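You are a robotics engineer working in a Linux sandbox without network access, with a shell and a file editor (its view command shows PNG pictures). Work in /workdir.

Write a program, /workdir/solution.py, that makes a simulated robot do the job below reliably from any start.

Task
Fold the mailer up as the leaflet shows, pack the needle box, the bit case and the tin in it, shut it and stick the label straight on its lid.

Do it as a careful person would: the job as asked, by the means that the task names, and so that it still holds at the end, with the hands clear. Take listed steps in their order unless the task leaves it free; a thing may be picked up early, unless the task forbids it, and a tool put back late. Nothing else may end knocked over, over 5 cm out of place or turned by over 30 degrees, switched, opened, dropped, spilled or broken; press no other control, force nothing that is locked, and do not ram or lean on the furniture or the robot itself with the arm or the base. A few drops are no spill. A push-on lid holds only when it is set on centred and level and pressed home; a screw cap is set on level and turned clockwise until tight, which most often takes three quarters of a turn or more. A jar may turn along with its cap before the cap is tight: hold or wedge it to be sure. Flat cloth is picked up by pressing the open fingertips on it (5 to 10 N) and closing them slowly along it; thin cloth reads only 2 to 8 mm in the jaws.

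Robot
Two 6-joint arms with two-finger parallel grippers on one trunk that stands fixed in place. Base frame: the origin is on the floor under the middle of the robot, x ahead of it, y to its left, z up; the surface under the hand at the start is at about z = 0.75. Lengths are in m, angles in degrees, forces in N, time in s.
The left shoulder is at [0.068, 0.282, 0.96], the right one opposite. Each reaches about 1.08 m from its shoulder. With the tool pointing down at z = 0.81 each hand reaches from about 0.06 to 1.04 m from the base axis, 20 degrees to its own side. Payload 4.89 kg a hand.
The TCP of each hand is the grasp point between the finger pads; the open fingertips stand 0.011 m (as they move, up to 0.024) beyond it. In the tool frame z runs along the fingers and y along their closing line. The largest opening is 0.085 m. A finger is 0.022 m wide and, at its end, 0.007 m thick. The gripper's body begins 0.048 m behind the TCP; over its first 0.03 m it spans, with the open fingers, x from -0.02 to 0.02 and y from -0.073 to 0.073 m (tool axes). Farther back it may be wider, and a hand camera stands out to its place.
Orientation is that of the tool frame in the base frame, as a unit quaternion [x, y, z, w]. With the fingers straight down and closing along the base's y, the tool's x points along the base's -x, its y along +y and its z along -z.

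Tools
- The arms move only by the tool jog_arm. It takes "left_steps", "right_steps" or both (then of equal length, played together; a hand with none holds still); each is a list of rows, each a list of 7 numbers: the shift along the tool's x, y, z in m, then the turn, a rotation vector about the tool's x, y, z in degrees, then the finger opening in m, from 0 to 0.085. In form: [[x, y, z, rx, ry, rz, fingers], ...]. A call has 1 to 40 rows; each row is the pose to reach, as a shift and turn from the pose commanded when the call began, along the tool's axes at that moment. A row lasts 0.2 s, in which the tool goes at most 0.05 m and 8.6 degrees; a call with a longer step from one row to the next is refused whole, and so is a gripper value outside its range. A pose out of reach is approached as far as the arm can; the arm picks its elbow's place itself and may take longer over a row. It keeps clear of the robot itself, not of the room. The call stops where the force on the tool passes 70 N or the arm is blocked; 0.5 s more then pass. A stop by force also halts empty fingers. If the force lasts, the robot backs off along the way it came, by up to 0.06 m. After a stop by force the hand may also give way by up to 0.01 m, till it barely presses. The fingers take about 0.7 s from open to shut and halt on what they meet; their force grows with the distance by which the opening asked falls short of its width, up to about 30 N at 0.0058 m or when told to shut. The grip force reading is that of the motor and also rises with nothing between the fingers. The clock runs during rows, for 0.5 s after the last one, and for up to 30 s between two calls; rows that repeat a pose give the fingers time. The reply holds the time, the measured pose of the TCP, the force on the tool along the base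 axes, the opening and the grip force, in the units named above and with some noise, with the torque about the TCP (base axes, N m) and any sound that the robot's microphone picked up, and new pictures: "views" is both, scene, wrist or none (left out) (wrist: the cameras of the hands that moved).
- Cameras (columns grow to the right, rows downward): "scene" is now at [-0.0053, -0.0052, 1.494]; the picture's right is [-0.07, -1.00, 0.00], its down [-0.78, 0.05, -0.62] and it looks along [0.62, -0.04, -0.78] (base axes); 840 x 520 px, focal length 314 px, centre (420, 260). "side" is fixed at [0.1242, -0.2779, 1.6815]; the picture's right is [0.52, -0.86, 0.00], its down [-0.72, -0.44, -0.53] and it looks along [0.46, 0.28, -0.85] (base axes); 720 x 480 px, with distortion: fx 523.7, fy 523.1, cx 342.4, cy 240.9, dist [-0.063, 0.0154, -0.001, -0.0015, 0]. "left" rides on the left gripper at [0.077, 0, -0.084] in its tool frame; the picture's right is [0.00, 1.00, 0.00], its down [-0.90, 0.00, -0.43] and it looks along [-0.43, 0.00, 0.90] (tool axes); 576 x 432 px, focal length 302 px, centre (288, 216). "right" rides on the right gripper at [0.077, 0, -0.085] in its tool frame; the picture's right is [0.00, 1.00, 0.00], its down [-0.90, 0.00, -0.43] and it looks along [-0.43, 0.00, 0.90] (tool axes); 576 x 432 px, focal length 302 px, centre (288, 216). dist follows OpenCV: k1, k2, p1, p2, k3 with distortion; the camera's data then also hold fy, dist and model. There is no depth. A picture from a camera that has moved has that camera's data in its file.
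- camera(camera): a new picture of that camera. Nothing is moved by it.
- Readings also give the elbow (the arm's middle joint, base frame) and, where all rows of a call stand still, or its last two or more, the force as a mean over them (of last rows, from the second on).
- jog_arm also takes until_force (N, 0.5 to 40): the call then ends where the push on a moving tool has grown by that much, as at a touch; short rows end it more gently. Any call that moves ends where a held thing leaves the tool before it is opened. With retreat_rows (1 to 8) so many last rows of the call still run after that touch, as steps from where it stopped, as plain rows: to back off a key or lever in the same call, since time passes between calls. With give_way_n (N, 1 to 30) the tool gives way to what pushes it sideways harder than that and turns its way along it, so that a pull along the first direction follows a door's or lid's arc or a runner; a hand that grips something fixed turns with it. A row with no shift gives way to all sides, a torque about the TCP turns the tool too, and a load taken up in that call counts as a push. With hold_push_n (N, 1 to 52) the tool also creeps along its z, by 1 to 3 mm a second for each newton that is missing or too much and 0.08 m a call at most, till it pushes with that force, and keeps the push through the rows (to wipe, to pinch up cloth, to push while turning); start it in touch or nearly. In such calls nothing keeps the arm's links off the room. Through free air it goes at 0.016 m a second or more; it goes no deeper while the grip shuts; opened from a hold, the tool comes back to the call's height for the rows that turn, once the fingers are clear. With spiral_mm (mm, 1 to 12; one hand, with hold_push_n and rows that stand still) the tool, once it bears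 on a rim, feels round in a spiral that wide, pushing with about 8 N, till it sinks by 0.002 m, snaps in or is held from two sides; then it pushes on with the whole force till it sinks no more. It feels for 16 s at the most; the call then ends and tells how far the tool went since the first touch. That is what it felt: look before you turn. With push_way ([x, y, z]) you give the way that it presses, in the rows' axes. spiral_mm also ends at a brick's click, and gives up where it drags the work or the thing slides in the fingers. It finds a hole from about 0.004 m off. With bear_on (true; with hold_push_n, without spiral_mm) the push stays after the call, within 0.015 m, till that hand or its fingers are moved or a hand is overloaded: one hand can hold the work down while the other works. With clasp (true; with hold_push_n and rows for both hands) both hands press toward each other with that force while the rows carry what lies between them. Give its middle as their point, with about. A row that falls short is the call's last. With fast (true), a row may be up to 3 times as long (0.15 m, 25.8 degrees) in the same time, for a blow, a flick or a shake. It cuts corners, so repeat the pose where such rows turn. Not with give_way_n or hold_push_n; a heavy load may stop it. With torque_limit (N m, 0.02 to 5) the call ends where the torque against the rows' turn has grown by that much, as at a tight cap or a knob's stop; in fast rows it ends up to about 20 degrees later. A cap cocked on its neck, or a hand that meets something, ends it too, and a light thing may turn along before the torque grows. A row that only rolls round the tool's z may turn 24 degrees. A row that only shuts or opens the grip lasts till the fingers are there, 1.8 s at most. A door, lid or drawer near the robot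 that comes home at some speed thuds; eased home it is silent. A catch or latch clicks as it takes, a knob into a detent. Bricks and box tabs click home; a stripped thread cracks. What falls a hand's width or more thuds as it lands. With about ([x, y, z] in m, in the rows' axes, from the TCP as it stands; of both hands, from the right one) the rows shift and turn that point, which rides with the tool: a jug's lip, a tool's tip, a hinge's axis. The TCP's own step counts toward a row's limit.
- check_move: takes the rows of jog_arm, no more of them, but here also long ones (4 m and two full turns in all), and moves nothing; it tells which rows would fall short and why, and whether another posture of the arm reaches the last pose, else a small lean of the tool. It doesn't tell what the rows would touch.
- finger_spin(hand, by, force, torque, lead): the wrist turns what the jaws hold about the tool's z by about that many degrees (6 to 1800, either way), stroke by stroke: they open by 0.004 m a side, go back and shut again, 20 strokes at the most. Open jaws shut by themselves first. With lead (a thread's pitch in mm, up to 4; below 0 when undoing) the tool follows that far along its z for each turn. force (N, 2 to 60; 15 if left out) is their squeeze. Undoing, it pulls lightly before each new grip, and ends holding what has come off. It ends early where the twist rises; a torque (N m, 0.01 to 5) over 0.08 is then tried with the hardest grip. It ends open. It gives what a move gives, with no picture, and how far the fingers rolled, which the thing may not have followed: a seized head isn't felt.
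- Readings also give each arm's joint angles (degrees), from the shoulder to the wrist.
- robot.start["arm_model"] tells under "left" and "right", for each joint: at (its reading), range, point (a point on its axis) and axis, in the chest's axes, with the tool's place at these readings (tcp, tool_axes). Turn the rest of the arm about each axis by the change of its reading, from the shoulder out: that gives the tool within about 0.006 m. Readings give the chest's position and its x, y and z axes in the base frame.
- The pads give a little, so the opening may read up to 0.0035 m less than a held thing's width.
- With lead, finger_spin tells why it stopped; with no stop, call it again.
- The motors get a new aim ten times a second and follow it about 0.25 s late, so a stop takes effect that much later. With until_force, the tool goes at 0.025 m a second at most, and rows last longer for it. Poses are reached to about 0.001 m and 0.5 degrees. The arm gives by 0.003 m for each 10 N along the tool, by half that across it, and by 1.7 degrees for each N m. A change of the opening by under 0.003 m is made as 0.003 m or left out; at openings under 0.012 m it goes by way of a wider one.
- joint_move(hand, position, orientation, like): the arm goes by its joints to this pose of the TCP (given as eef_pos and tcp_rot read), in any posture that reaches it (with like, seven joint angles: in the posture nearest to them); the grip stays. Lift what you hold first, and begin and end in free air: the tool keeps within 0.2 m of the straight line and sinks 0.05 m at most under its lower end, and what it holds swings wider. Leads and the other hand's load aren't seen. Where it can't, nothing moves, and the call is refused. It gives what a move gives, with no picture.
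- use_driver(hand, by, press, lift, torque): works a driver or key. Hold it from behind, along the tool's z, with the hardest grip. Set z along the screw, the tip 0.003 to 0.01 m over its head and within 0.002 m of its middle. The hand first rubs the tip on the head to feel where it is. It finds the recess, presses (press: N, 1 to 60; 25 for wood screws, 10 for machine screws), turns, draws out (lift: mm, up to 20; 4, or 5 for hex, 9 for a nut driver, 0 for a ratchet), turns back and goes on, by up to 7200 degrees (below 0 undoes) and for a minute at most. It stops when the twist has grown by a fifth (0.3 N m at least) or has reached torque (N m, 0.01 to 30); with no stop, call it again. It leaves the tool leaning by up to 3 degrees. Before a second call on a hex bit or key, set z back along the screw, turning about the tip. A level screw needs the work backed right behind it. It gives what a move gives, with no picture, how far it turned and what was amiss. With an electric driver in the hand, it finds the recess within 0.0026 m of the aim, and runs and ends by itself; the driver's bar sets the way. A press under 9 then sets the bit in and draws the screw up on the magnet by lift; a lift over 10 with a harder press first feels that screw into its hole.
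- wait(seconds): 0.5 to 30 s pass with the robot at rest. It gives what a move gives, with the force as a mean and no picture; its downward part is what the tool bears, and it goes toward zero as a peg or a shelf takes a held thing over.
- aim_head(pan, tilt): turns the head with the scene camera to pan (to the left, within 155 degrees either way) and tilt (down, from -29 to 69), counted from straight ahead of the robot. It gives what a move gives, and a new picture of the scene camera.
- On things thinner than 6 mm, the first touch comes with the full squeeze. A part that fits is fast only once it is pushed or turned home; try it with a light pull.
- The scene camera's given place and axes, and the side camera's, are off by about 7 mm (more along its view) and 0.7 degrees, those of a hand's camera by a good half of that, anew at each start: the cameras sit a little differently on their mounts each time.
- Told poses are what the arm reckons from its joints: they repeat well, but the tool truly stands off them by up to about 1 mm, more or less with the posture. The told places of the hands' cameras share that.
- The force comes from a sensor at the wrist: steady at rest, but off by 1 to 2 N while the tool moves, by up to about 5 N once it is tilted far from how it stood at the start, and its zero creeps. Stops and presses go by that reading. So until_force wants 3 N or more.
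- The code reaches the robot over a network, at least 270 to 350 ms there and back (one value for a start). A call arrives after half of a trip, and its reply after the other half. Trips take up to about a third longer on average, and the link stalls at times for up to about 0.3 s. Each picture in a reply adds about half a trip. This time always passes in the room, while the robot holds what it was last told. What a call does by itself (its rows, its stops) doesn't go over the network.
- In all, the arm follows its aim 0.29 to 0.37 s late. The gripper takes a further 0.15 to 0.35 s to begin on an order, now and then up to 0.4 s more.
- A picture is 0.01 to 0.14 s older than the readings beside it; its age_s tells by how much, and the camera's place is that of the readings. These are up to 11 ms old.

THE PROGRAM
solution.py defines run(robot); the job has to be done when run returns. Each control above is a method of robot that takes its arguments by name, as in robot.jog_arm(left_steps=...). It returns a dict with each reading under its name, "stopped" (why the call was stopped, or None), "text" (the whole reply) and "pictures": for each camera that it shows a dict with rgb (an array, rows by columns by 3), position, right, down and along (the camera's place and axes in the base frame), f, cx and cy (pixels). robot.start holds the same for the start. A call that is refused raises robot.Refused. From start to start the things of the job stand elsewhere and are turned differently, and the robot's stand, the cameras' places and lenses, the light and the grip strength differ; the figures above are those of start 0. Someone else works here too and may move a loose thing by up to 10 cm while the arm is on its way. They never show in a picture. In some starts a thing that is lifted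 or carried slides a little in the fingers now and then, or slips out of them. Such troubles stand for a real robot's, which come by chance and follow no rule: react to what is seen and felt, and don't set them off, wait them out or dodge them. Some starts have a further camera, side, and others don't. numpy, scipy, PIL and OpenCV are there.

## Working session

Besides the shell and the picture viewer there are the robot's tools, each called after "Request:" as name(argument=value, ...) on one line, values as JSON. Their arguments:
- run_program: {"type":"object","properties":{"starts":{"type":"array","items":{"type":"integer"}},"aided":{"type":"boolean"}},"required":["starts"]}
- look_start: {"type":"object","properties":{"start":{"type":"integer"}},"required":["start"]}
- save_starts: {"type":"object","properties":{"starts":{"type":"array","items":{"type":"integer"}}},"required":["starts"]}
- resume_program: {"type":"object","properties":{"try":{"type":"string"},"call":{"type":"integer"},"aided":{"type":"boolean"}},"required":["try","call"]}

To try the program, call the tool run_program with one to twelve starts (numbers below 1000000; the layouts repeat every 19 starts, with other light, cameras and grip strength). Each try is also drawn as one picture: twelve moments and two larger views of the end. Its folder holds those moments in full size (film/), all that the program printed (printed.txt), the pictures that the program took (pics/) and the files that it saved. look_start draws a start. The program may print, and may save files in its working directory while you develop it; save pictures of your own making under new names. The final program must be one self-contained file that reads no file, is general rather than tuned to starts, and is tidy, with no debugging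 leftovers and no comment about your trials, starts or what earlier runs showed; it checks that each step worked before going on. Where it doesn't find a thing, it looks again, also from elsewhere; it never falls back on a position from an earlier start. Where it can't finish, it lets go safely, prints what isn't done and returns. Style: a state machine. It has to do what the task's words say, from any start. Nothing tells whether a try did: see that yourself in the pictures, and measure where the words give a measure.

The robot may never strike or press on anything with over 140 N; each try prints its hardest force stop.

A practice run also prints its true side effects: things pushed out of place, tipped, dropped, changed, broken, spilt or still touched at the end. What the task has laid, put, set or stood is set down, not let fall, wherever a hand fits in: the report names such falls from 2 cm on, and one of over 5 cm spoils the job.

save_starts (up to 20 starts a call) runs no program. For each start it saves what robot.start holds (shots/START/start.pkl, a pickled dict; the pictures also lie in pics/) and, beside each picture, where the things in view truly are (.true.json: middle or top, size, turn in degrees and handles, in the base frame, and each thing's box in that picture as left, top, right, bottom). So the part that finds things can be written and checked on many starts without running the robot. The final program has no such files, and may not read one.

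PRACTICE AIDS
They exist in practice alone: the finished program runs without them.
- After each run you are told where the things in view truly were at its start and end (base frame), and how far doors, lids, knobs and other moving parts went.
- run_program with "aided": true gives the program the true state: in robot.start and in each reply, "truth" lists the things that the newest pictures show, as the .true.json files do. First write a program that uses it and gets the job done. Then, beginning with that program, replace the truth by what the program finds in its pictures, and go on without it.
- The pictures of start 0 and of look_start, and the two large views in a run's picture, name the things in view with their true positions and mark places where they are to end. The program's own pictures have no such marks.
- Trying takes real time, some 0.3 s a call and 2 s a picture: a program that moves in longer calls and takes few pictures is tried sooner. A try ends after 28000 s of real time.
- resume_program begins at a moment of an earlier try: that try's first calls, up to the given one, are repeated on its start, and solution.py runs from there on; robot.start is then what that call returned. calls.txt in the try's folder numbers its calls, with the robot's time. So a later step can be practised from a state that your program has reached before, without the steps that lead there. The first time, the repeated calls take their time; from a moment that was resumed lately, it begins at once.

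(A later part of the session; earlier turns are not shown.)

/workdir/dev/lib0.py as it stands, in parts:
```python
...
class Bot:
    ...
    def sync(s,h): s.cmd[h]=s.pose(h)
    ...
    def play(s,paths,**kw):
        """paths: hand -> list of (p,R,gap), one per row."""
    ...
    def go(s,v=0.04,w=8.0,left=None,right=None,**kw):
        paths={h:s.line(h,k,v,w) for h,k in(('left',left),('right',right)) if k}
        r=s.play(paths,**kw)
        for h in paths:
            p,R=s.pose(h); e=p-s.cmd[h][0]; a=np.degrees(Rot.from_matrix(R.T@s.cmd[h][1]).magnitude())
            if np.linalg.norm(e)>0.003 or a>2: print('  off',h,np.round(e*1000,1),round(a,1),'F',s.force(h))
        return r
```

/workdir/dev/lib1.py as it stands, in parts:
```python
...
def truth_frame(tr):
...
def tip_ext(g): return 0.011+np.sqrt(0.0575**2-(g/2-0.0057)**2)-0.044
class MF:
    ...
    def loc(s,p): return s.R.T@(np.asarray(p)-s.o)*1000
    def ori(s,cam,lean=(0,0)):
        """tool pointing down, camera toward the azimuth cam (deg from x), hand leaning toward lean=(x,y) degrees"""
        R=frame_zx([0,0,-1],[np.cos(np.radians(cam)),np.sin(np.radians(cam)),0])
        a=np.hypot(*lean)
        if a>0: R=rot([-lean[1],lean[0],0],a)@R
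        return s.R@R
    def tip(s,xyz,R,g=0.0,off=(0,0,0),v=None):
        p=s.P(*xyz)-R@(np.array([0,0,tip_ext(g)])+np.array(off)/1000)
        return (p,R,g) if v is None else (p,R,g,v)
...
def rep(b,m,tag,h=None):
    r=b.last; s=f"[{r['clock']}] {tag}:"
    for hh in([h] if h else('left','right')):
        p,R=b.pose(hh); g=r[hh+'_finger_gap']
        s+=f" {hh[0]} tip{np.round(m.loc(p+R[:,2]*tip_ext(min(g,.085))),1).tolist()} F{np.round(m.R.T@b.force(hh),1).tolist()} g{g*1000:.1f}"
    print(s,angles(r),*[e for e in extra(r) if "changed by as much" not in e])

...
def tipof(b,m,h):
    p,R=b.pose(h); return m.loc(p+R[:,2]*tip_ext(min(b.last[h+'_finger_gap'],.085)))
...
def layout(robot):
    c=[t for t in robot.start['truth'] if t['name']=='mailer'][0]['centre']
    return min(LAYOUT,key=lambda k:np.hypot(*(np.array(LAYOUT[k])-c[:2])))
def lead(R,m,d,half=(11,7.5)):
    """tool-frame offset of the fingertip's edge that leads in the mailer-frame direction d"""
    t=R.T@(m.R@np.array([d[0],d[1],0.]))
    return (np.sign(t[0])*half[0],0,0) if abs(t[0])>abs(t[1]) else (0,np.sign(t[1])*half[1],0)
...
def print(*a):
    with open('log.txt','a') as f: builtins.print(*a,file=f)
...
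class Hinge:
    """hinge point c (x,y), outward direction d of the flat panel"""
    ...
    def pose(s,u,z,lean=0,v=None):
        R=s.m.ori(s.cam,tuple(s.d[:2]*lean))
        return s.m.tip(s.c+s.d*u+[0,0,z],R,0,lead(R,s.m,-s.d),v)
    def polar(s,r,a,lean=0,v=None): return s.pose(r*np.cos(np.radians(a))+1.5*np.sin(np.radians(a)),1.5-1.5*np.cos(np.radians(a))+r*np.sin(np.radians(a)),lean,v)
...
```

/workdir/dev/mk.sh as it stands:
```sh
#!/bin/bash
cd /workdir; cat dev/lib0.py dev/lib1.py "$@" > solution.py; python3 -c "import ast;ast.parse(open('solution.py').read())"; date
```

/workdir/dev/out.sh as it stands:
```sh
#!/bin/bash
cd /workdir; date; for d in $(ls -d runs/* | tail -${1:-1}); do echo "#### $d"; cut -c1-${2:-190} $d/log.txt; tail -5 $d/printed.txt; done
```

Request:
run_program(starts=[4,16,12,15], aided=true)

```text
start 4: the program ran to its end; ended at 76 s after 23 calls; force stops 0; side effects: sk box is still touched; picture: runs/006_start4/film.png
truly, at the start (base frame, m): mailer middle [0.556, -0.055, 0.752], turned -92.0 degrees; needle box middle [0.53, 0.261, 0.759], turned 130.0 degrees; mailer inside top [0.56, -0.055, 0.753], turned -92.0 degrees; bit case middle [0.663, 0.202, 0.758], turned 38.0 degrees; tin middle [0.766, 0.273, 0.758], turned 42.0 degrees; label middle [0.564, -0.394, 0.826], turned -69.0 degrees; mailer left inner wall middle [0.564, 0.151, 0.752], turned to -0.0 degrees (shut 90.0, open 0.0); mailer left wall top middle [0.562, 0.115, 0.752], turned to -0.0 degrees (shut 90.0, open 0.0); mailer left outer wall middle [0.561, 0.077, 0.752], turned to 0.0 degrees (shut 90.0, open 0.0); label feeder middle [0.621, -0.372, 0.787], turned -69.0 degrees; mailer left back ear middle [0.647, 0.06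, 0.752], turned to -0.0 degrees (shut 90.0, open 0.0); mailer right back ear middle [0.638, -0.177, 0.752], turned to -0.0 degrees (shut 90.0, open 0.0); mailer right wall top middle [0.549, -0.225, 0.752], turned to -0.0 degrees (shut 90.0, open 0.0); mailer right inner wall middle [0.548, -0.261, 0.752], turned to -0.0 degrees (shut 90.0, open 0.0); mailer right outer wall middle [0.551, -0.187, 0.752], turned to 0.0 degrees (shut 90.0, open 0.0); mailer left front ear middle [0.474, 0.067, 0.752], turned to 0.0 degrees (shut 90.0, open 0.0)
truly, at the end (base frame, m): mailer middle [0.576, -0.035, 0.751], turned -92.0 degrees; needle box middle [0.53, 0.261, 0.759], turned 130.0 degrees; mailer inside top [0.58, -0.035, 0.753], turned -92.0 degrees; bit case middle [0.672, 0.208, 0.758], turned 32.0 degrees; tin middle [0.766, 0.273, 0.758], turned 42.0 degrees; label middle [0.564, -0.394, 0.826], turned -69.0 degrees; mailer back wall middle [0.664, -0.038, 0.751], turned to 0.0 degrees (shut 90.0, open 0.0); mailer front wall middle [0.488, -0.031, 0.752], turned to 0.2 degrees (shut 90.0, open 0.0); mailer right front ear middle [0.485, -0.15, 0.752], turned to 0.1 degrees (shut 90.0, open 0.0); mailer left outer wall middle [0.581, 0.098, 0.752], turned to 0.2 degrees (shut 90.0, open 0.0); mailer left back ear middle [0.667, 0.081, 0.752], turned to 0.1 degrees (shut 90.0, open 0.0); mailer right outer wall middle [0.571, -0.167, 0.752], turned to 0.3 degrees (shut 90.0, open 0.0); mailer right back ear middle [0.658, -0.157, 0.752], turned to 0.1 degrees (shut 90.0, open 0.0); mailer lid middle [0.75, -0.042, 0.752], turned to -0.0 degrees (shut 90.0, open 0.0); mailer left front ear middle [0.494, 0.087, 0.752], turned to 0.0 degrees (shut 90.0, open 0.0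); mailer left wall top middle [0.582, 0.135, 0.752], turned to 0.0 degrees (shut 90.0, open 0.0)
truly, parts that move: mailer left inner wall turns from 90 (shut) to 0 (open) degrees: -0 at the start, -0 to -0 on the way, -0 at the end; mailer left wall top turns from 90 (shut) to 0 (open) degrees: -0 at the start, -0 to -0 on the way, 0 at the end; mailer left outer wall turns from 90 (shut) to 0 (open) degrees: 0 at the start, 0 to 0.2 on the way, 0.2 at the end; mailer left back ear turns from 90 (shut) to 0 (open) degrees: -0 at the start, -0 to 0.1 on the way, 0.1 at the end; mailer right back ear turns from 90 (shut) to 0 (open) degrees: -0 at the start, -0 to 0.1 on the way, 0.1 at the end; mailer right wall top turns from 90 (shut) to 0 (open) degrees: -0 at the start, -0 to -0 on the way, -0 at the end; mailer right inner wall turns from 90 (shut) to 0 (open) degrees: -0 at the start, -0 to -0 on the way, -0 at the end; mailer right outer wall turns from 90 (shut) to 0 (open) degrees: 0 at the start, 0 to 0.3 on the way, 0.3 at the end

start 16: the program ran to its end; ended at 78 s after 24 calls; force stops 0; side effects: sk box is still touched; picture: runs/006_start16/film.png
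truly, at the start (base frame, m): mailer middle [0.54, -0.085, 0.752], turned -95.0 degrees; needle box middle [0.489, 0.248, 0.759], turned -67.0 degrees; mailer inside top [0.544, -0.085, 0.753], turned -95.0 degrees; bit case middle [0.656, 0.175, 0.758], turned 102.0 degrees; tin middle [0.678, 0.311, 0.758], turned 72.0 degrees; label middle [0.654, -0.323, 0.826], turned -89.0 degrees; mailer right outer wall middle [0.528, -0.217, 0.752], turned to 0.0 degrees (shut 90.0, open 0.0); mailer right wall top middle [0.525, -0.254, 0.752], turned to -0.0 degrees (shut 90.0, open 0.0); mailer right inner wall middle [0.522, -0.291, 0.752], turned to -0.0 degrees (shut 90.0, open 0.0); mailer right front ear middle [0.443, -0.196, 0.752], turned to 0.0 degrees (shut 90.0, open 0.0); mailer right back ear middle [0.616, -0.211, 0.752], turned to -0.0 degrees (shut 90.0, open 0.0); mailer front wall middle [0.453, -0.077, 0.752], turned to -0.0 degrees (shut 90.0, open 0.0); mailer back wall middle [0.628, -0.093, 0.752], turned to 0.0 degrees (shut 90.0, open 0.0); label feeder middle [0.715, -0.322, 0.787], turned -89.0 degrees; mailer right lid wing middle [0.704, -0.212, 0.751], turned to 0.0 degrees (shut 90.0, open 0.0); mailer lid middle [0.714, -0.1, 0.751], turned to 0.0 degrees (shut 90.0, open 0.0)
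truly, at the end (base frame, m): mailer middle [0.561, -0.065, 0.751], turned -96.0 degrees; needle box middle [0.489, 0.248, 0.759], turned -67.0 degrees; mailer inside top [0.565, -0.066, 0.753], turned -96.0 degrees; bit case middle [0.656, 0.175, 0.758], turned 102.0 degrees; tin middle [0.678, 0.311, 0.758], turned 72.0 degrees; label middle [0.654, -0.323, 0.826], turned -89.0 degrees; mailer back wall middle [0.648, -0.075, 0.751], turned to 0.0 degrees (shut 90.0, open 0.0); mailer front wall middle [0.473, -0.056, 0.752], turned to 0.1 degrees (shut 90.0, open 0.0); mailer right front ear middle [0.462, -0.174, 0.752], turned to 0.0 degrees (shut 90.0, open 0.0); mailer left outer wall middle [0.575, 0.066, 0.752], turned to 0.1 degrees (shut 90.0, open 0.0); mailer left back ear middle [0.659, 0.044, 0.752], turned to 0.4 degrees (shut 90.0, open 0.0); mailer right outer wall middle [0.547, -0.197, 0.752], turned to 0.1 degrees (shut 90.0, open 0.0); mailer right back ear middle [0.634, -0.193, 0.752], turned to 0.1 degrees (shut 90.0, open 0.0); mailer lid middle [0.734, -0.084, 0.751], turned to -0.0 degrees (shut 90.0, open 0.0); mailer left front ear middle [0.487, 0.062, 0.752], turned to 0.0 degrees (shut 90.0, open 0.0); mailer left wall top middle [0.578, 0.104, 0.752], turned to -0.0 degrees (shut 90.0, open 0.0)
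truly, parts that move: mailer right outer wall turns from 90 (shut) to 0 (open) degrees: 0 at the start, 0 to 0.1 on the way, 0.1 at the end; mailer right wall top turns from 90 (shut) to 0 (open) degrees: -0 at the start, -0.1 to -0 on the way, -0.1 at the end; mailer right inner wall turns from 90 (shut) to 0 (open) degrees: -0 at the start, -0 to -0 on the way, -0 at the end; mailer right front ear turns from 90 (shut) to 0 (open) degrees: 0 at the start, 0 to 0 on the way, 0 at the end; mailer right back ear turns from 90 (shut) to 0 (open) degrees: -0 at the start, -0 to 0.1 on the way, 0.1 at the end; mailer front wall turns from 90 (shut) to 0 (open) degrees: -0 at the start, -0 to 0.1 on the way, 0.1 at the end; mailer back wall turns from 90 (shut) to 0 (open) degrees: 0 at the start, 0 to 0.1 on the way, 0 at the end; mailer right lid wing turns from 90 (shut) to 0 (open) degrees: 0 at the start, 0 to 0 on the way, 0 at the end

start 12: the program ran to its end; ended at 60 s after 18 calls; force stops 0; side effects: sk box right side is still touched; picture: runs/006_start12/film.png
truly, at the start (base frame, m): mailer middle [0.521, 0.069, 0.752], turned -82.0 degrees; needle box middle [0.41, 0.445, 0.759], turned -46.0 degrees; mailer inside top [0.525, 0.07, 0.753], turned -82.0 degrees; bit case middle [0.696, 0.316, 0.758], turned -15.0 degrees; tin middle [0.658, 0.397, 0.758], turned 58.0 degrees; label middle [0.633, -0.272, 0.826], turned -91.0 degrees; mailer right outer wall middle [0.54, -0.062, 0.752], turned to 0.0 degrees (shut 90.0, open 0.0); mailer right wall top middle [0.545, -0.099, 0.752], turned to -0.0 degrees (shut 90.0, open 0.0); mailer right back ear middle [0.624, -0.036, 0.752], turned to -0.0 degrees (shut 90.0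, open 0.0); mailer left inner wall middle [0.491, 0.273, 0.752], turned to -0.0 degrees (shut 90.0, open 0.0); mailer right inner wall middle [0.551, -0.135, 0.752], turned to -0.0 degrees (shut 90.0, open 0.0); mailer right front ear middle [0.452, -0.061, 0.752], turned to 0.0 degrees (shut 90.0, open 0.0); mailer left wall top middle [0.496, 0.237, 0.752], turned to -0.0 degrees (shut 90.0, open 0.0); mailer back wall middle [0.608, 0.082, 0.752], turned to 0.0 degrees (shut 90.0, open 0.0); mailer right lid wing middle [0.709, -0.017, 0.751], turned to 0.0 degrees (shut 90.0, open 0.0); mailer left back ear middle [0.589, 0.199, 0.752], turned to -0.0 degrees (shut 90.0, open 0.0)
truly, at the end (base frame, m): mailer middle [0.522, 0.066, 0.752], turned -81.0 degrees; needle box middle [0.41, 0.445, 0.759], turned -46.0 degrees; mailer inside top [0.526, 0.066, 0.753], turned -81.0 degrees; bit case middle [0.696, 0.316, 0.758], turned -15.0 degrees; tin middle [0.658, 0.397, 0.758], turned 58.0 degrees; label middle [0.633, -0.272, 0.825], turned -91.0 degrees; mailer right outer wall middle [0.542, -0.065, 0.751], turned to 0.0 degrees (shut 90.0, open 0.0); mailer right wall top middle [0.547, -0.102, 0.752], turned to 1.5 degrees (shut 90.0, open 0.0); mailer right inner wall middle [0.551, -0.125, 0.779], turned to 52.0 degrees (shut 90.0, open 0.0); mailer right back ear middle [0.625, -0.039, 0.752], turned to 0.1 degrees (shut 90.0, open 0.0); mailer right front ear middle [0.454, -0.065, 0.752], turned to 0.1 degrees (shut 90.0, open 0.0); mailer back wall middle [0.609, 0.079, 0.752], turned to 0.0 degrees (shut 90.0, open 0.0); mailer front wall middle [0.435, 0.053, 0.752], turned to 0.0 degrees (shut 90.0, open 0.0); label feeder middle [0.694, -0.273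, 0.787], turned -91.0 degrees; mailer right lid wing middle [0.711, -0.019, 0.752], turned to 0.1 degrees (shut 90.0, open 0.0); mailer lid middle [0.694, 0.092, 0.752], turned to -0.0 degrees (shut 90.0, open 0.0)
truly, parts that move: mailer right outer wall turns from 90 (shut) to 0 (open) degrees: 0 at the start, 0 to 0 on the way, 0 at the end; mailer right wall top turns from 90 (shut) to 0 (open) degrees: -0 at the start, -0 to 14.4 on the way, 1.5 at the end; mailer right back ear turns from 90 (shut) to 0 (open) degrees: -0 at the start, -0 to 0.1 on the way, 0.1 at the end; mailer left inner wall turns from 90 (shut) to 0 (open) degrees: -0 at the start, -0 to -0 on the way, -0 at the end; mailer right inner wall turns from 90 (shut) to 0 (open) degrees: -0 at the start, -0.3 to 101.5 on the way, 52 at the end; mailer right front ear turns from 90 (shut) to 0 (open) degrees: 0 at the start, 0 to 0.1 on the way, 0.1 at the end; mailer left wall top turns from 90 (shut) to 0 (open) degrees: -0 at the start, -0 to -0 on the way, -0 at the end; mailer back wall turns from 90 (shut) to 0 (open) degrees: 0 at the start, 0 to 0 on the way, 0 at the end

start 15: the program ran to its end; ended at 61 s after 18 calls; force stops 0; side effects: sk box front is still touched; picture: runs/006_start15/film.png
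truly, at the start (base frame, m): mailer middle [0.632, -0.062, 0.752], turned -87.0 degrees; needle box middle [0.61, 0.32, 0.759], turned -118.0 degrees; mailer inside top [0.636, -0.061, 0.753], turned -87.0 degrees; bit case middle [0.772, 0.245, 0.758], turned 95.0 degrees; tin middle [0.741, 0.143, 0.758], turned 146.0 degrees; label middle [0.805, -0.351, 0.826], turned -92.0 degrees; mailer right inner wall middle [0.645, -0.268, 0.752], turned to -0.0 degrees (shut 90.0, open 0.0); mailer right wall top middle [0.643, -0.231, 0.752], turned to -0.0 degrees (shut 90.0, open 0.0); mailer right outer wall middle [0.641, -0.194, 0.752], turned to 0.0 degrees (shut 90.0, open 0.0); mailer right front ear middle [0.553, -0.185, 0.752], turned to 0.0 degrees (shut 90.0, open 0.0); mailer right back ear middle [0.726, -0.175, 0.752], turned to -0.0 degrees (shut 90.0, open 0.0); mailer left inner wall middle [0.62, 0.145, 0.752], turned to -0.0 degrees (shut 90.0, open 0.0); mailer front wall middle [0.545, -0.067, 0.752], turned to -0.0 degrees (shut 90.0, open 0.0); mailer left wall top middle [0.622, 0.108, 0.752], turned to -0.0 degrees (shut 90.0, open 0.0); mailer right lid wing middle [0.813, -0.163, 0.751], turned to 0.0 degrees (shut 90.0, open 0.0); mailer back wall middle [0.72, -0.056, 0.752], turned to 0.0 degrees (shut 90.0, open 0.0)
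truly, at the end (base frame, m): mailer middle [0.634, -0.065, 0.752], turned -86.0 degrees; needle box middle [0.61, 0.32, 0.759], turned -118.0 degrees; mailer inside top [0.638, -0.064, 0.753], turned -86.0 degrees; bit case middle [0.772, 0.245, 0.758], turned 95.0 degrees; tin middle [0.741, 0.143, 0.758], turned 146.0 degrees; label middle [0.805, -0.351, 0.826], turned -92.0 degrees; mailer front wall middle [0.546, -0.07, 0.751], turned to 0.0 degrees (shut 90.0, open 0.0); mailer right front ear middle [0.554, -0.177, 0.772], turned to 58.4 degrees (shut 90.0, open 0.0); mailer right inner wall middle [0.647, -0.271, 0.752], turned to -0.0 degrees (shut 90.0, open 0.0); mailer right wall top middle [0.644, -0.234, 0.752], turned to -0.0 degrees (shut 90.0, open 0.0); mailer right outer wall middle [0.642, -0.197, 0.752], turned to 0.0 degrees (shut 90.0, open 0.0); mailer left front ear middle [0.54, 0.049, 0.752], turned to 0.0 degrees (shut 90.0, open 0.0); mailer back wall middle [0.722, -0.059, 0.752], turned to -0.1 degrees (shut 90.0, open 0.0); mailer left outer wall middle [0.625, 0.068, 0.752], turned to 0.0 degrees (shut 90.0, open 0.0); mailer right back ear middle [0.728, -0.178, 0.752], turned to 0.0 degrees (shut 90.0, open 0.0); mailer left wall top middle [0.623, 0.105, 0.752], turned to -0.0 degrees (shut 90.0, open 0.0)
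truly, parts that move: mailer right inner wall turns from 90 (shut) to 0 (open) degrees: -0 at the start, -0 to -0 on the way, -0 at the end; mailer right wall top turns from 90 (shut) to 0 (open) degrees: -0 at the start, -0 to -0 on the way, -0 at the end; mailer right outer wall turns from 90 (shut) to 0 (open) degrees: 0 at the start, 0 to 0 on the way, 0 at the end; mailer right front ear turns from 90 (shut) to 0 (open) degrees: 0 at the start, 0 to 113 on the way, 58.4 at the end; mailer right back ear turns from 90 (shut) to 0 (open) degrees: -0 at the start, -0 to -0 on the way, 0 at the end; mailer left inner wall turns from 90 (shut) to 0 (open) degrees: -0 at the start, -0 to -0 on the way, -0 at the end; mailer front wall turns from 90 (shut) to 0 (open) degrees: -0 at the start, -0 to 0.1 on the way, 0 at the end; mailer left wall top turns from 90 (shut) to 0 (open) degrees: -0 at the start, -0 to -0 on the way, -0 at the end
```

```bash
/workdir/dev/out.sh 4
```

```text
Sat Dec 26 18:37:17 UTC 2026
#### runs/006_start12
[9.6] hold: l tip[127.7, 0.8, 6.4] F[-12.2, -3.9, 26.3] g0.0 M[0.521, 0.067, 0.752] -81.0 t0
[16.4] edge: r tip[252.4, -0.4, -0.5] F[1.9, -3.2, 4.9] g0.0 M[0.522, 0.067, 0.752] -81.0 t0
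  edge at 68.4 z0 -0.3
[17.7] pre: r tip[252.1, 0.4, -0.2] F[3.9, -1.0, -0.3] g0.0 M[0.522, 0.067, 0.752] -81.0 t0
[19.8] arc 14.0: r tip[250.2, 0.4, 14.6] F[4.6, -0.4, -0.5] g0.0 M[0.522, 0.067, 0.752] -81.0 t0 RIW=7 RWT=7
[21.7] arc 29.0: r tip[243.7, 0.4, 28.6] F[5.9, 0.3, 0.8] g0.0 M[0.522, 0.067, 0.752] -81.0 t0 RIW=14 RWT=14
[24.9] arc 62.0: r tip[208.3, 0.5, 41.1] F[1.2, 0.5, -0.7] g0.0 M[0.522, 0.067, 0.752] -81.0 t0 RIW=52 RWT=12
[27.4] released: r tip[265.5, 0.2, 21.4] F[-6.7, -1.7, 4.6] g0.0 M[0.522, 0.066, 0.752] -81.0 t0 RIW=24
[31.2] pushed 70: r tip[202.3, 0.2, 46.2] F[2.3, 0.5, -0.9] g0.0 M[0.522, 0.066, 0.752] -81.0 t0 RIW=61 RWT=14
[33.9] released: r tip[268.5, 0.7, 23.4] F[0.2, -0.1, -0.4] g0.0 M[0.522, 0.066, 0.752] -81.0 t0 RWT=2 RIW=29
[38.2] pushed 90: r tip[185.0, 0.3, 49.6] F[2.4, 0.7, 0.0] g0.0 M[0.522, 0.066, 0.752] -81.0 t0 RIW=80 RWT=13
[41.1] released: r tip[269.0, 0.6, 22.6] F[0.1, -0.2, 0.1] g0.0 M[0.522, 0.066, 0.752] -81.0 t0 RWT=2 RIW=40
[46.2] pushed 110: r tip[168.7, 0.3, 47.2] F[1.9, 0.8, 0.3] g0.0 M[0.522, 0.066, 0.752] -81.0 t0 RIW=102 RWT=11
[49.0] released: r tip[268.6, 0.8, 23.2] F[0.2, -0.4, 0.2] g0.0 M[0.522, 0.066, 0.752] -81.0 t0 RWT=2 RIW=52
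[60.0] 10 s later: r tip[268.3, 0.7, 23.3] F[0.4, -0.6, 0.1] g0.0 M[0.522, 0.066, 0.752] -81.0 t0 RWT=2 RIW=52
#### runs/006_start15
[9.6] hold: l tip[48.3, -83.4, 6.4] F[-11.7, -2.7, 25.5] g0.0 M[0.634, -0.064, 0.752] -86.0 t0
[16.1] edge: r tip[158.5, -85.1, -0.6] F[2.0, 0.8, -0.1] g0.0 M[0.634, -0.064, 0.752] -86.0 t0
  edge at 52.5 z0 -0.8
[17.4] pre: r tip[158.4, -85.2, -0.9] F[4.9, -1.3, 1.6] g0.0 M[0.634, -0.064, 0.752] -86.0 t0
[19.6] arc 14.0: r tip[156.4, -85.0, 10.4] F[3.7, -1.4, -0.5] g0.0 M[0.634, -0.064, 0.752] -86.0 t0 RFE=15
[21.6] arc 29.0: r tip[150.7, -85.2, 20.3] F[4.3, -2.4, 1.0] g0.0 M[0.634, -0.064, 0.752] -86.0 t0 RFE=28
[24.7] arc 62.0: r tip[129.1, -84.8, 39.9] F[13.4, -6.8, 23.5] g0.0 M[0.634, -0.064, 0.752] -86.0 t0 RFE=62
[27.2] released: r tip[189.8, -85.6, 20.3] F[-0.2, 0.2, -0.2] g0.0 M[0.634, -0.064, 0.752] -86.0 t0 RFE=28
[31.4] pushed 70: r tip[120.2, -85.1, 35.1] F[0.8, -0.6, -0.2] g0.0 M[0.634, -0.064, 0.752] -86.0 t0 RFE=76
[34.3] released: r tip[190.8, -84.4, 22.6] F[-0.4, -0.3, -0.2] g0.0 M[0.634, -0.064, 0.752] -86.0 t0 RFE=37
[38.8] pushed 90: r tip[107.9, -85.2, 37.6] F[0.7, 0.6, -0.1] g0.0 M[0.634, -0.064, 0.752] -86.0 t0 RFE=93
[41.7] released: r tip[190.8, -84.8, 22.5] F[-0.3, 0.0, 0.0] g0.0 M[0.634, -0.064, 0.752] -86.0 t0 RFE=47
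[47.0] pushed 110: r tip[94.2, -85.0, 36.5] F[1.1, -0.5, 0.2] g0.0 M[0.634, -0.064, 0.752] -86.0 t0 RFE=113
[49.9] released: r tip[190.6, -85.0, 22.6] F[-0.0, -0.7, 0.1] g0.0 M[0.634, -0.064, 0.752] -86.0 t0 RFE=58
[60.9] 10 s later: r tip[190.1, -85.1, 22.5] F[-0.1, 0.0, -0.2] g0.0 M[0.634, -0.065, 0.752] -86.0 t0 RFE=58
#### runs/006_start16
[8.9] hold: l tip[26.4, 0.8, 6.0] F[-11.2, -1.3, 27.4] g0.0 M[0.54, -0.086, 0.751] -95.0 t0
[15.4] edge: r tip[24.5, -137.6, -0.0] F[-0.5, -0.2, -0.3] g0.0 M[0.54, -0.086, 0.751] -95.0 t0
  edge at 72.6 z0 -0.2
[16.8] pre: r tip[24.9, -136.0, -0.4] F[-0.4, -1.3, 2.0] g0.0 M[0.54, -0.086, 0.751] -95.0 t0
[19.0] arc 14.0: r tip[25.3, -133.9, 16.9] F[-0.1, -0.6, -0.1] g0.0 M[0.54, -0.086, 0.751] -95.0 t0
[21.0] arc 29.0: r tip[25.8, -127.5, 34.4] F[0.2, -0.2, 0.1] g0.0 M[0.54, -0.086, 0.751] -95.0 t0
[23.4] arc 50.0: r tip[25.3, -111.9, 54.9] F[0.4, -0.7, -0.8] g0.0 M[0.54, -0.086, 0.751] -95.0 t0
[24.6] released: r tip[25.1, -144.6, 50.1] F[0.0, -0.4, 0.5] g0.0 M[0.54, -0.086, 0.751] -95.0 t0
[30.7] 5 s later: r tip[25.3, -144.5, 50.1] F[0.3, -0.8, 0.3] g0.0 M[0.54, -0.087, 0.751] -95.0 t0
[34.5] pushed 70: r tip[25.2, -83.4, 45.9] F[0.1, -0.3, -0.3] g0.0 M[0.54, -0.087, 0.751] -95.0 t0
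[37.3] released: r tip[25.5, -149.9, 22.5] F[0.2, -0.1, 0.2] g0.0 M[0.54, -0.087, 0.751] -95.0 t0
[41.6] pushed 90: r tip[25.6, -66.3, 49.5] F[-0.0, -0.7, 0.0] g0.0 M[0.54, -0.087, 0.751] -95.0 t0
[44.6] released: r tip[25.6, -149.8, 23.4] F[-0.2, 0.3, 0.0] g0.0 M[0.54, -0.087, 0.751] -95.0 t0
  off left [ -2.3  -1.9 -11.6] 0.4 F [-0.4  0.   2.5]
  off left [-5.5 -6.8 -1.1] 1.4 F [-11.9  -9.3  30.9]
[49.7] hold: l tip[-12.3, 29.9, 7.0] F[3.0, -10.7, 41.8] g0.0 M[0.56, -0.065, 0.751] -96.0 t0
[55.6] pushed 110: r tip[25.6, -48.9, 46.8] F[-0.5, -0.5, -0.1] g0.0 M[0.56, -0.065, 0.751] -96.0 t0
[58.5] released: r tip[26.0, -149.8, 22.4] F[0.5, -0.1, 0.2] g0.0 M[0.56, -0.065, 0.751] -96.0 t0
[64.3] pushed 130: r tip[25.9, -33.0, 38.1] F[-0.3, -0.7, -0.3] g0.0 M[0.56, -0.065, 0.751] -96.0 t0
[67.2] released: r tip[26.0, -148.8, 22.6] F[0.5, -0.2, -0.4] g0.0 M[0.56, -0.065, 0.751] -96.0 t0
[78.2] 10 s later: r tip[25.8, -148.7, 22.9] F[0.0, -0.1, -0.5] g0.0 M[0.561, -0.065, 0.751] -96.0 t0
#### runs/006_start4
[9.1] hold: l tip[25.7, 0.1, 5.9] F[-12.8, 1.3, 27.4] g0.0 M[0.556, -0.055, 0.751] -92.0 t0
[16.5] edge: r tip[25.0, -133.2, -0.4] F[0.1, -0.2, 0.5] g0.0 M[0.556, -0.056, 0.751] -92.0 t0
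  edge at 68.2 z0 -0.5
[17.9] pre: r tip[24.9, -133.0, -0.1] F[-0.3, -3.8, 1.2] g0.0 M[0.556, -0.056, 0.751] -92.0 t0
[20.1] arc 14.0: r tip[25.2, -129.8, 14.2] F[1.1, 0.5, 0.4] g0.0 M[0.556, -0.056, 0.751] -92.0 t0
[22.1] arc 29.0: r tip[25.0, -122.6, 27.5] F[1.8, 0.6, 0.9] g0.0 M[0.556, -0.056, 0.751] -92.0 t0
[25.2] arc 62.0: r tip[25.2, -89.1, 41.4] F[1.6, 0.5, 1.2] g0.0 M[0.556, -0.056, 0.751] -92.0 t0
[28.0] released: r tip[25.3, -148.9, 20.4] F[1.5, 1.2, 0.8] g0.0 M[0.556, -0.056, 0.751] -92.0 t0
[32.0] pushed 70: r tip[24.7, -83.0, 45.8] F[0.9, -0.2, 0.5] g0.0 M[0.556, -0.056, 0.751] -92.0 t0
[34.7] released: r tip[25.5, -149.6, 22.9] F[0.9, 0.4, 0.4] g0.0 M[0.556, -0.056, 0.751] -92.0 t0
[39.1] pushed 90: r tip[25.0, -66.1, 49.6] F[0.7, 0.0, 0.8] g0.0 M[0.556, -0.056, 0.751] -92.0 t0
[42.0] released: r tip[25.1, -150.1, 23.1] F[0.9, 0.5, 0.5] g0.0 M[0.556, -0.057, 0.751] -92.0 t0
  off left [ -2.5  -1.9 -11.2] 0.5 F [1.8 0.7 3.3]
  off left [-4.8 -6.6 -1.1] 1.8 F [-11.   -9.5  31.4]
[47.1] hold: l tip[-12.6, 30.3, 7.2] F[4.3, -7.9, 41.7] g0.0 M[0.575, -0.035, 0.751] -92.0 t0
[53.1] pushed 110: r tip[25.5, -49.0, 46.7] F[1.1, 0.0, 1.0] g0.0 M[0.576, -0.035, 0.751] -92.0 t0
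[56.0] released: r tip[25.3, -149.5, 22.5] F[0.9, 0.4, 0.6] g0.0 M[0.576, -0.035, 0.751] -92.0 t0
[61.7] pushed 130: r tip[25.6, -33.2, 38.7] F[0.8, 0.0, 0.9] g0.0 M[0.576, -0.035, 0.751] -92.0 t0
[64.7] released: r tip[25.1, -149.2, 23.2] F[1.1, 0.4, 0.5] g0.0 M[0.576, -0.035, 0.751] -92.0 t0
[75.6] 10 s later: r tip[25.2, -149.6, 22.7] F[0.7, 0.7, 0.7] g0.0 M[0.576, -0.035, 0.751] -92.0 t0
```

```bash
cd /workdir
cat >> dev/lib1.py <<'E'
def hold(b,h,n=15,rows=6):
    p,R=b.cmd[h]; b.play({h:[(p,R,b.gap[h])]*rows},hold_push_n=n,bear_on=True,push_way=[float(x) for x in R.T@[0,0,-1.]]); b.sync(h)
def unhold(b,h,dz=0.025):
    b.sync(h); p,R=b.cmd[h]; b.go(**{h:[(p+[0,0,dz],R,None)]}); b.sync(h)
def edge_lift(b,h,H,L,top,n=10,lean=0,shrink=0,step=4):
    m=H.m
    b.go(**{h:[H.pose(L+4,60),H.pose(L+4,2.5)]},views='scene')
    b.go(**{h:[H.pose(L+4,-5)]},v=0.001,until_force=3); b.sync(h); z0=tipof(b,m,h)[2]
    R=b.cmd[h][1]
    b.play({h:[H.pose(L+2,z0+.1),H.pose(L,z0+.1)]+[H.pose(L-1,z0+.1)]*4+[H.polar(L-1,a) for a in(1,2.5,4,6,8,11,14,17,20)]},hold_push_n=n,push_way=[float(x) for x in R.T@(m.R@-H.d)])
    rep(b,m,'force arc',h); b.sync(h)
    p,R=b.cmd[h]; q=m.loc(p+R@(np.array([0,0,tip_ext(0)])+np.array(lead(R,m,-H.d))/1000))-H.c
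    r=np.hypot(q@H.d,q[2]-1.5); print('  r',round(r,1),'z0',round(z0,1))
    A=list(np.arange(22,top+.1,step))
    for ch in(A[:2],A[2:5],A[5:]):
        if ch: b.play({h:[H.polar(r-shrink*(max(0,a-20)/30)**2,a,min(lean,(a-20)*1.5)) for a in ch]}); rep(b,m,f'arc {ch[-1]}',h)
E
cat > dev/e2.py <<'E'
def run(robot):
    b=Bot(robot); k=layout(robot)
    m=MF(*truth_frame(robot.start['truth']))
    def holder(x,y,lean,first=False):
        RL=m.ori(180,lean)
        if not first: unhold(b,'left')
        b.go(left=([m.tip((x,y,120),RL)] if first else [])+[m.tip((x,y,15),RL),m.tip((x,y,8),RL)]); hold(b,'left',30); rep(b,m,'hold','left')
    def release(H,r,a,lean):
        b.go(right=[H.polar(r,x,lean) for x in np.arange(a-8,max(a*.4-15,15),-10)]+[H.pose(85,25,lean)],views='scene'); rep(b,m,'released','right')
    def push(H,r,a,lean=10,wait=0,rel=True):
        b.go(right=[H.pose(80,10,lean)]+[H.polar(r,x,lean) for x in np.arange(14,a+.1,8)]+[H.polar(r,a,lean)]*2,views='scene'); rep(b,m,f'pushed {a}','right')
        if wait: b.last=robot.wait(seconds=wait); rep(b,m,'waited','right')
        if rel: release(H,r,a,lean)
    def flatten(H,r,a0,n=0):
        unhold(b,'left',0.03); b.go(left=[m.tip((-150,60,120),m.ori(180))])
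        for a in(145,160,168):
            b.go(right=[H.polar(r,x,5) for x in np.linspace(a0,a,4)[1:]]+[H.polar(r,a,5)]); rep(b,m,f'over {a}','right'); a0=a
        b.go(right=[H.pose(-r,0,5)],v=0.002,until_force=8); rep(b,m,'flat','right'); b.sync('right')
        release(H,r,170,5)
    if k==4:
        H=Hinge(m,(25,-54),(0,-1),-90)
        b.go(right=[H.pose(100,200)])
        holder(25,0,(-20,12),True)
        edge_lift(b,'right',H,68.5,62,10,25,8); release(H,75,62,25)
        push(H,50,90)
        holder(-20,35,(-25,20))
        push(H,50,130,rel=False); flatten(H,50,130)
    if k==12:
        H=Hinge(m,(173,0),(1,0),0)
        b.go(right=[H.pose(100,200)])
        holder(125,0,(-25,0),True)
        edge_lift(b,'right',H,66.5,62,6,25,8); release(H,75,62,25)
        holder(105,0,(-40,0))
        push(H,50,130,rel=False); flatten(H,50,130)
    if k==15:
        H=Hinge(m,(95,-85),(1,0),0)
        b.go(right=[H.pose(100,200)])
        holder(20,-85,(-30,0),True)
        edge_lift(b,'right',H,49,46,6,25,3); release(H,58,46,25)
        push(H,38,110,wait=10); push(H,38,110); push(H,38,130,rel=False); flatten(H,38,130)
E
dev/mk.sh dev/e2.py
```

```text
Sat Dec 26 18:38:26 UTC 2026
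```

Request:
run_program(starts=[4,12,15], aided=true)

```text
start 4: the program ran to its end; ended at 58 s after 23 calls; force stops 0; side effects: none; picture: runs/007_start4/film.png
truly, at the start (base frame, m): mailer middle [0.556, -0.055, 0.752], turned -92.0 degrees; needle box middle [0.53, 0.261, 0.759], turned 130.0 degrees; mailer inside top [0.56, -0.055, 0.753], turned -92.0 degrees; bit case middle [0.663, 0.202, 0.758], turned 38.0 degrees; tin middle [0.766, 0.273, 0.758], turned 42.0 degrees; label middle [0.564, -0.394, 0.826], turned -69.0 degrees; mailer left inner wall middle [0.564, 0.151, 0.752], turned to -0.0 degrees (shut 90.0, open 0.0); mailer left wall top middle [0.562, 0.115, 0.752], turned to -0.0 degrees (shut 90.0, open 0.0); mailer left outer wall middle [0.561, 0.077, 0.752], turned to 0.0 degrees (shut 90.0, open 0.0); label feeder middle [0.621, -0.372, 0.787], turned -69.0 degrees; mailer left back ear middle [0.647, 0.06, 0.752], turned to -0.0 degrees (shut 90.0, open 0.0); mailer right back ear middle [0.638, -0.177, 0.752], turned to -0.0 degrees (shut 90.0, open 0.0); mailer right wall top middle [0.549, -0.225, 0.752], turned to -0.0 degrees (shut 90.0, open 0.0); mailer right inner wall middle [0.548, -0.261, 0.752], turned to -0.0 degrees (shut 90.0, open 0.0); mailer right outer wall middle [0.551, -0.187, 0.752], turned to 0.0 degrees (shut 90.0, open 0.0); mailer left front ear middle [0.474, 0.067, 0.752], turned to 0.0 degrees (shut 90.0, open 0.0)
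truly, at the end (base frame, m): mailer middle [0.558, -0.055, 0.751], turned -92.0 degrees; needle box middle [0.53, 0.261, 0.759], turned 130.0 degrees; mailer inside top [0.562, -0.055, 0.753], turned -92.0 degrees; bit case middle [0.663, 0.202, 0.758], turned 38.0 degrees; tin middle [0.766, 0.273, 0.758], turned 42.0 degrees; label middle [0.564, -0.394, 0.826], turned -69.0 degrees; mailer front wall middle [0.47, -0.052, 0.752], turned to 0.0 degrees (shut 90.0, open 0.0); mailer right front ear middle [0.467, -0.171, 0.752], turned to 0.0 degrees (shut 90.0, open 0.0); mailer left back ear middle [0.649, 0.061, 0.752], turned to 0.0 degrees (shut 90.0, open 0.0); mailer left outer wall middle [0.563, 0.077, 0.752], turned to 0.0 degrees (shut 90.0, open 0.0); mailer left wall top middle [0.564, 0.115, 0.752], turned to -0.0 degrees (shut 90.0, open 0.0); mailer left inner wall middle [0.565, 0.151, 0.752], turned to -0.0 degrees (shut 90.0, open 0.0); mailer left front ear middle [0.475, 0.067, 0.752], turned to 0.0 degrees (shut 90.0, open 0.0); mailer left lid wing middle [0.736, 0.05, 0.752], turned to 0.0 degrees (shut 90.0, open 0.0); mailer right outer wall middle [0.553, -0.187, 0.752], turned to 0.0 degrees (shut 90.0, open 0.0); mailer back wall middle [0.646, -0.058, 0.752], turned to 0.0 degrees (shut 90.0, open 0.0)
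truly, parts that move: mailer left inner wall turns from 90 (shut) to 0 (open) degrees: -0 at the start, -0 to -0 on the way, -0 at the end; mailer left wall top turns from 90 (shut) to 0 (open) degrees: -0 at the start, -0 to -0 on the way, -0 at the end; mailer left outer wall turns from 90 (shut) to 0 (open) degrees: 0 at the start, 0 to 0.1 on the way, 0 at the end; mailer left back ear turns from 90 (shut) to 0 (open) degrees: -0 at the start, -0 to -0 on the way, 0 at the end; mailer right back ear turns from 90 (shut) to 0 (open) degrees: -0 at the start, -0 to 0.1 on the way, 0.1 at the end; mailer right wall top turns from 90 (shut) to 0 (open) degrees: -0 at the start, -0 to -0 on the way, -0 at the end; mailer right inner wall turns from 90 (shut) to 0 (open) degrees: -0 at the start, -0 to -0 on the way, -0 at the end; mailer right outer wall turns from 90 (shut) to 0 (open) degrees: 0 at the start, 0 to 0 on the way, 0 at the end

start 12: the program ran to its end; ended at 48 s after 21 calls; force stops 0; side effects: none; picture: runs/007_start12/film.png
truly, at the start (base frame, m): mailer middle [0.521, 0.069, 0.752], turned -82.0 degrees; needle box middle [0.41, 0.445, 0.759], turned -46.0 degrees; mailer inside top [0.525, 0.07, 0.753], turned -82.0 degrees; bit case middle [0.696, 0.316, 0.758], turned -15.0 degrees; tin middle [0.658, 0.397, 0.758], turned 58.0 degrees; label middle [0.633, -0.272, 0.826], turned -91.0 degrees; mailer right outer wall middle [0.54, -0.062, 0.752], turned to 0.0 degrees (shut 90.0, open 0.0); mailer right wall top middle [0.545, -0.099, 0.752], turned to -0.0 degrees (shut 90.0, open 0.0); mailer right back ear middle [0.624, -0.036, 0.752], turned to -0.0 degrees (shut 90.0, open 0.0); mailer left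 inner wall middle [0.491, 0.273, 0.752], turned to -0.0 degrees (shut 90.0, open 0.0); mailer right inner wall middle [0.551, -0.135, 0.752], turned to -0.0 degrees (shut 90.0, open 0.0); mailer right front ear middle [0.452, -0.061, 0.752], turned to 0.0 degrees (shut 90.0, open 0.0); mailer left wall top middle [0.496, 0.237, 0.752], turned to -0.0 degrees (shut 90.0, open 0.0); mailer back wall middle [0.608, 0.082, 0.752], turned to 0.0 degrees (shut 90.0, open 0.0); mailer right lid wing middle [0.709, -0.017, 0.751], turned to 0.0 degrees (shut 90.0, open 0.0); mailer left back ear middle [0.589, 0.199, 0.752], turned to -0.0 degrees (shut 90.0, open 0.0)
truly, at the end (base frame, m): mailer middle [0.524, 0.123, 0.752], turned -87.0 degrees; needle box middle [0.41, 0.445, 0.759], turned -46.0 degrees; mailer inside top [0.528, 0.123, 0.753], turned -87.0 degrees; bit case middle [0.696, 0.316, 0.758], turned -15.0 degrees; tin middle [0.658, 0.397, 0.758], turned 58.0 degrees; label middle [0.633, -0.272, 0.825], turned -91.0 degrees; mailer right inner wall middle [0.536, -0.061, 0.786], turned to 43.3 degrees (shut 90.0, open 0.0); mailer left back ear middle [0.603, 0.247, 0.752], turned to 0.2 degrees (shut 90.0, open 0.0); mailer left outer wall middle [0.516, 0.255, 0.752], turned to 0.1 degrees (shut 90.0, open 0.0); label feeder middle [0.694, -0.273, 0.787], turned -91.0 degrees; mailer right wall top middle [0.535, -0.046, 0.753], turned to 25.0 degrees (shut 90.0, open 0.0); mailer left wall top middle [0.514, 0.293, 0.752], turned to 0.0 degrees (shut 90.0, open 0.0); mailer back wall middle [0.612, 0.129, 0.752], turned to -0.0 degrees (shut 90.0, open 0.0); mailer left inner wall middle [0.512, 0.329, 0.752], turned to 0.0 degrees (shut 90.0,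 open 0.0); mailer left front ear middle [0.431, 0.237, 0.752], turned to 0.2 degrees (shut 90.0, open 0.0); mailer left lid wing middle [0.691, 0.246, 0.752], turned to 0.2 degrees (shut 90.0, open 0.0)
truly, parts that move: mailer right outer wall turns from 90 (shut) to 0 (open) degrees: 0 at the start, -1.3 to 8.1 on the way, -0.1 at the end; mailer right wall top turns from 90 (shut) to 0 (open) degrees: -0 at the start, -0 to 99.8 on the way, 25 at the end; mailer right back ear turns from 90 (shut) to 0 (open) degrees: -0 at the start, -0 to 0.2 on the way, 0.2 at the end; mailer left inner wall turns from 90 (shut) to 0 (open) degrees: -0 at the start, -0 to -0 on the way, 0 at the end; mailer right inner wall turns from 90 (shut) to 0 (open) degrees: -0 at the start, -0 to 68.9 on the way, 43.3 at the end; mailer right front ear turns from 90 (shut) to 0 (open) degrees: 0 at the start, 0 to 0.4 on the way, 0.4 at the end; mailer left wall top turns from 90 (shut) to 0 (open) degrees: -0 at the start, -0 to -0 on the way, 0 at the end; mailer back wall turns from 90 (shut) to 0 (open) degrees: 0 at the start, 0 to 0.1 on the way, -0 at the end

start 15: the program ran to its end; ended at 72 s after 23 calls; force stops 0; side effects: none; picture: runs/007_start15/film.png
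truly, at the start (base frame, m): mailer middle [0.632, -0.062, 0.752], turned -87.0 degrees; needle box middle [0.61, 0.32, 0.759], turned -118.0 degrees; mailer inside top [0.636, -0.061, 0.753], turned -87.0 degrees; bit case middle [0.772, 0.245, 0.758], turned 95.0 degrees; tin middle [0.741, 0.143, 0.758], turned 146.0 degrees; label middle [0.805, -0.351, 0.826], turned -92.0 degrees; mailer right inner wall middle [0.645, -0.268, 0.752], turned to -0.0 degrees (shut 90.0, open 0.0); mailer right wall top middle [0.643, -0.231, 0.752], turned to -0.0 degrees (shut 90.0, open 0.0); mailer right outer wall middle [0.641, -0.194, 0.752], turned to 0.0 degrees (shut 90.0, open 0.0); mailer right front ear middle [0.553, -0.185, 0.752], turned to 0.0 degrees (shut 90.0, open 0.0); mailer right back ear middle [0.726, -0.175, 0.752], turned to -0.0 degrees (shut 90.0, open 0.0); mailer left inner wall middle [0.62, 0.145, 0.752], turned to -0.0 degrees (shut 90.0, open 0.0); mailer front wall middle [0.545, -0.067, 0.752], turned to -0.0 degrees (shut 90.0, open 0.0); mailer left wall top middle [0.622, 0.108, 0.752], turned to -0.0 degrees (shut 90.0, open 0.0); mailer right lid wing middle [0.813, -0.163, 0.751], turned to 0.0 degrees (shut 90.0, open 0.0); mailer back wall middle [0.72, -0.056, 0.752], turned to 0.0 degrees (shut 90.0, open 0.0)
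truly, at the end (base frame, m): mailer middle [0.633, -0.061, 0.752], turned -87.0 degrees; needle box middle [0.61, 0.32, 0.759], turned -118.0 degrees; mailer inside top [0.637, -0.061, 0.753], turned -87.0 degrees; bit case middle [0.772, 0.245, 0.758], turned 95.0 degrees; tin middle [0.741, 0.143, 0.758], turned 146.0 degrees; label middle [0.805, -0.351, 0.826], turned -92.0 degrees; mailer right front ear middle [0.553, -0.185, 0.753], turned to 3.5 degrees (shut 90.0, open 0.0); mailer right inner wall middle [0.645, -0.268, 0.752], turned to -0.0 degrees (shut 90.0, open 0.0); mailer right wall top middle [0.643, -0.231, 0.752], turned to -0.0 degrees (shut 90.0, open 0.0); mailer right outer wall middle [0.641, -0.194, 0.752], turned to 0.0 degrees (shut 90.0, open 0.0); mailer left back ear middle [0.712, 0.062, 0.752], turned to -0.0 degrees (shut 90.0, open 0.0); mailer left outer wall middle [0.624, 0.071, 0.752], turned to 0.0 degrees (shut 90.0, open 0.0); mailer left wall top middle [0.622, 0.108, 0.752], turned to -0.0 degrees (shut 90.0, open 0.0); mailer left inner wall middle [0.62, 0.145, 0.752], turned to -0.0 degrees (shut 90.0, open 0.0); mailer left lid wing middle [0.8, 0.061, 0.752], turned to -0.0 degrees (shut 90.0, open 0.0); mailer right back ear middle [0.726, -0.175, 0.752], turned to -0.0 degrees (shut 90.0, open 0.0)
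truly, parts that move: mailer right inner wall turns from 90 (shut) to 0 (open) degrees: -0 at the start, -0 to -0 on the way, -0 at the end; mailer right wall top turns from 90 (shut) to 0 (open) degrees: -0 at the start, -0 to -0 on the way, -0 at the end; mailer right outer wall turns from 90 (shut) to 0 (open) degrees: 0 at the start, 0 to 0 on the way, 0 at the end; mailer right front ear turns from 90 (shut) to 0 (open) degrees: 0 at the start, 0 to 19.4 on the way, 3.5 at the end; mailer right back ear turns from 90 (shut) to 0 (open) degrees: -0 at the start, -0 to -0 on the way, -0 at the end; mailer left inner wall turns from 90 (shut) to 0 (open) degrees: -0 at the start, -0 to -0 on the way, -0 at the end; mailer front wall turns from 90 (shut) to 0 (open) degrees: -0 at the start, -0 to -0 on the way, 0 at the end; mailer left wall top turns from 90 (shut) to 0 (open) degrees: -0 at the start, -0 to -0 on the way, -0 at the end
```

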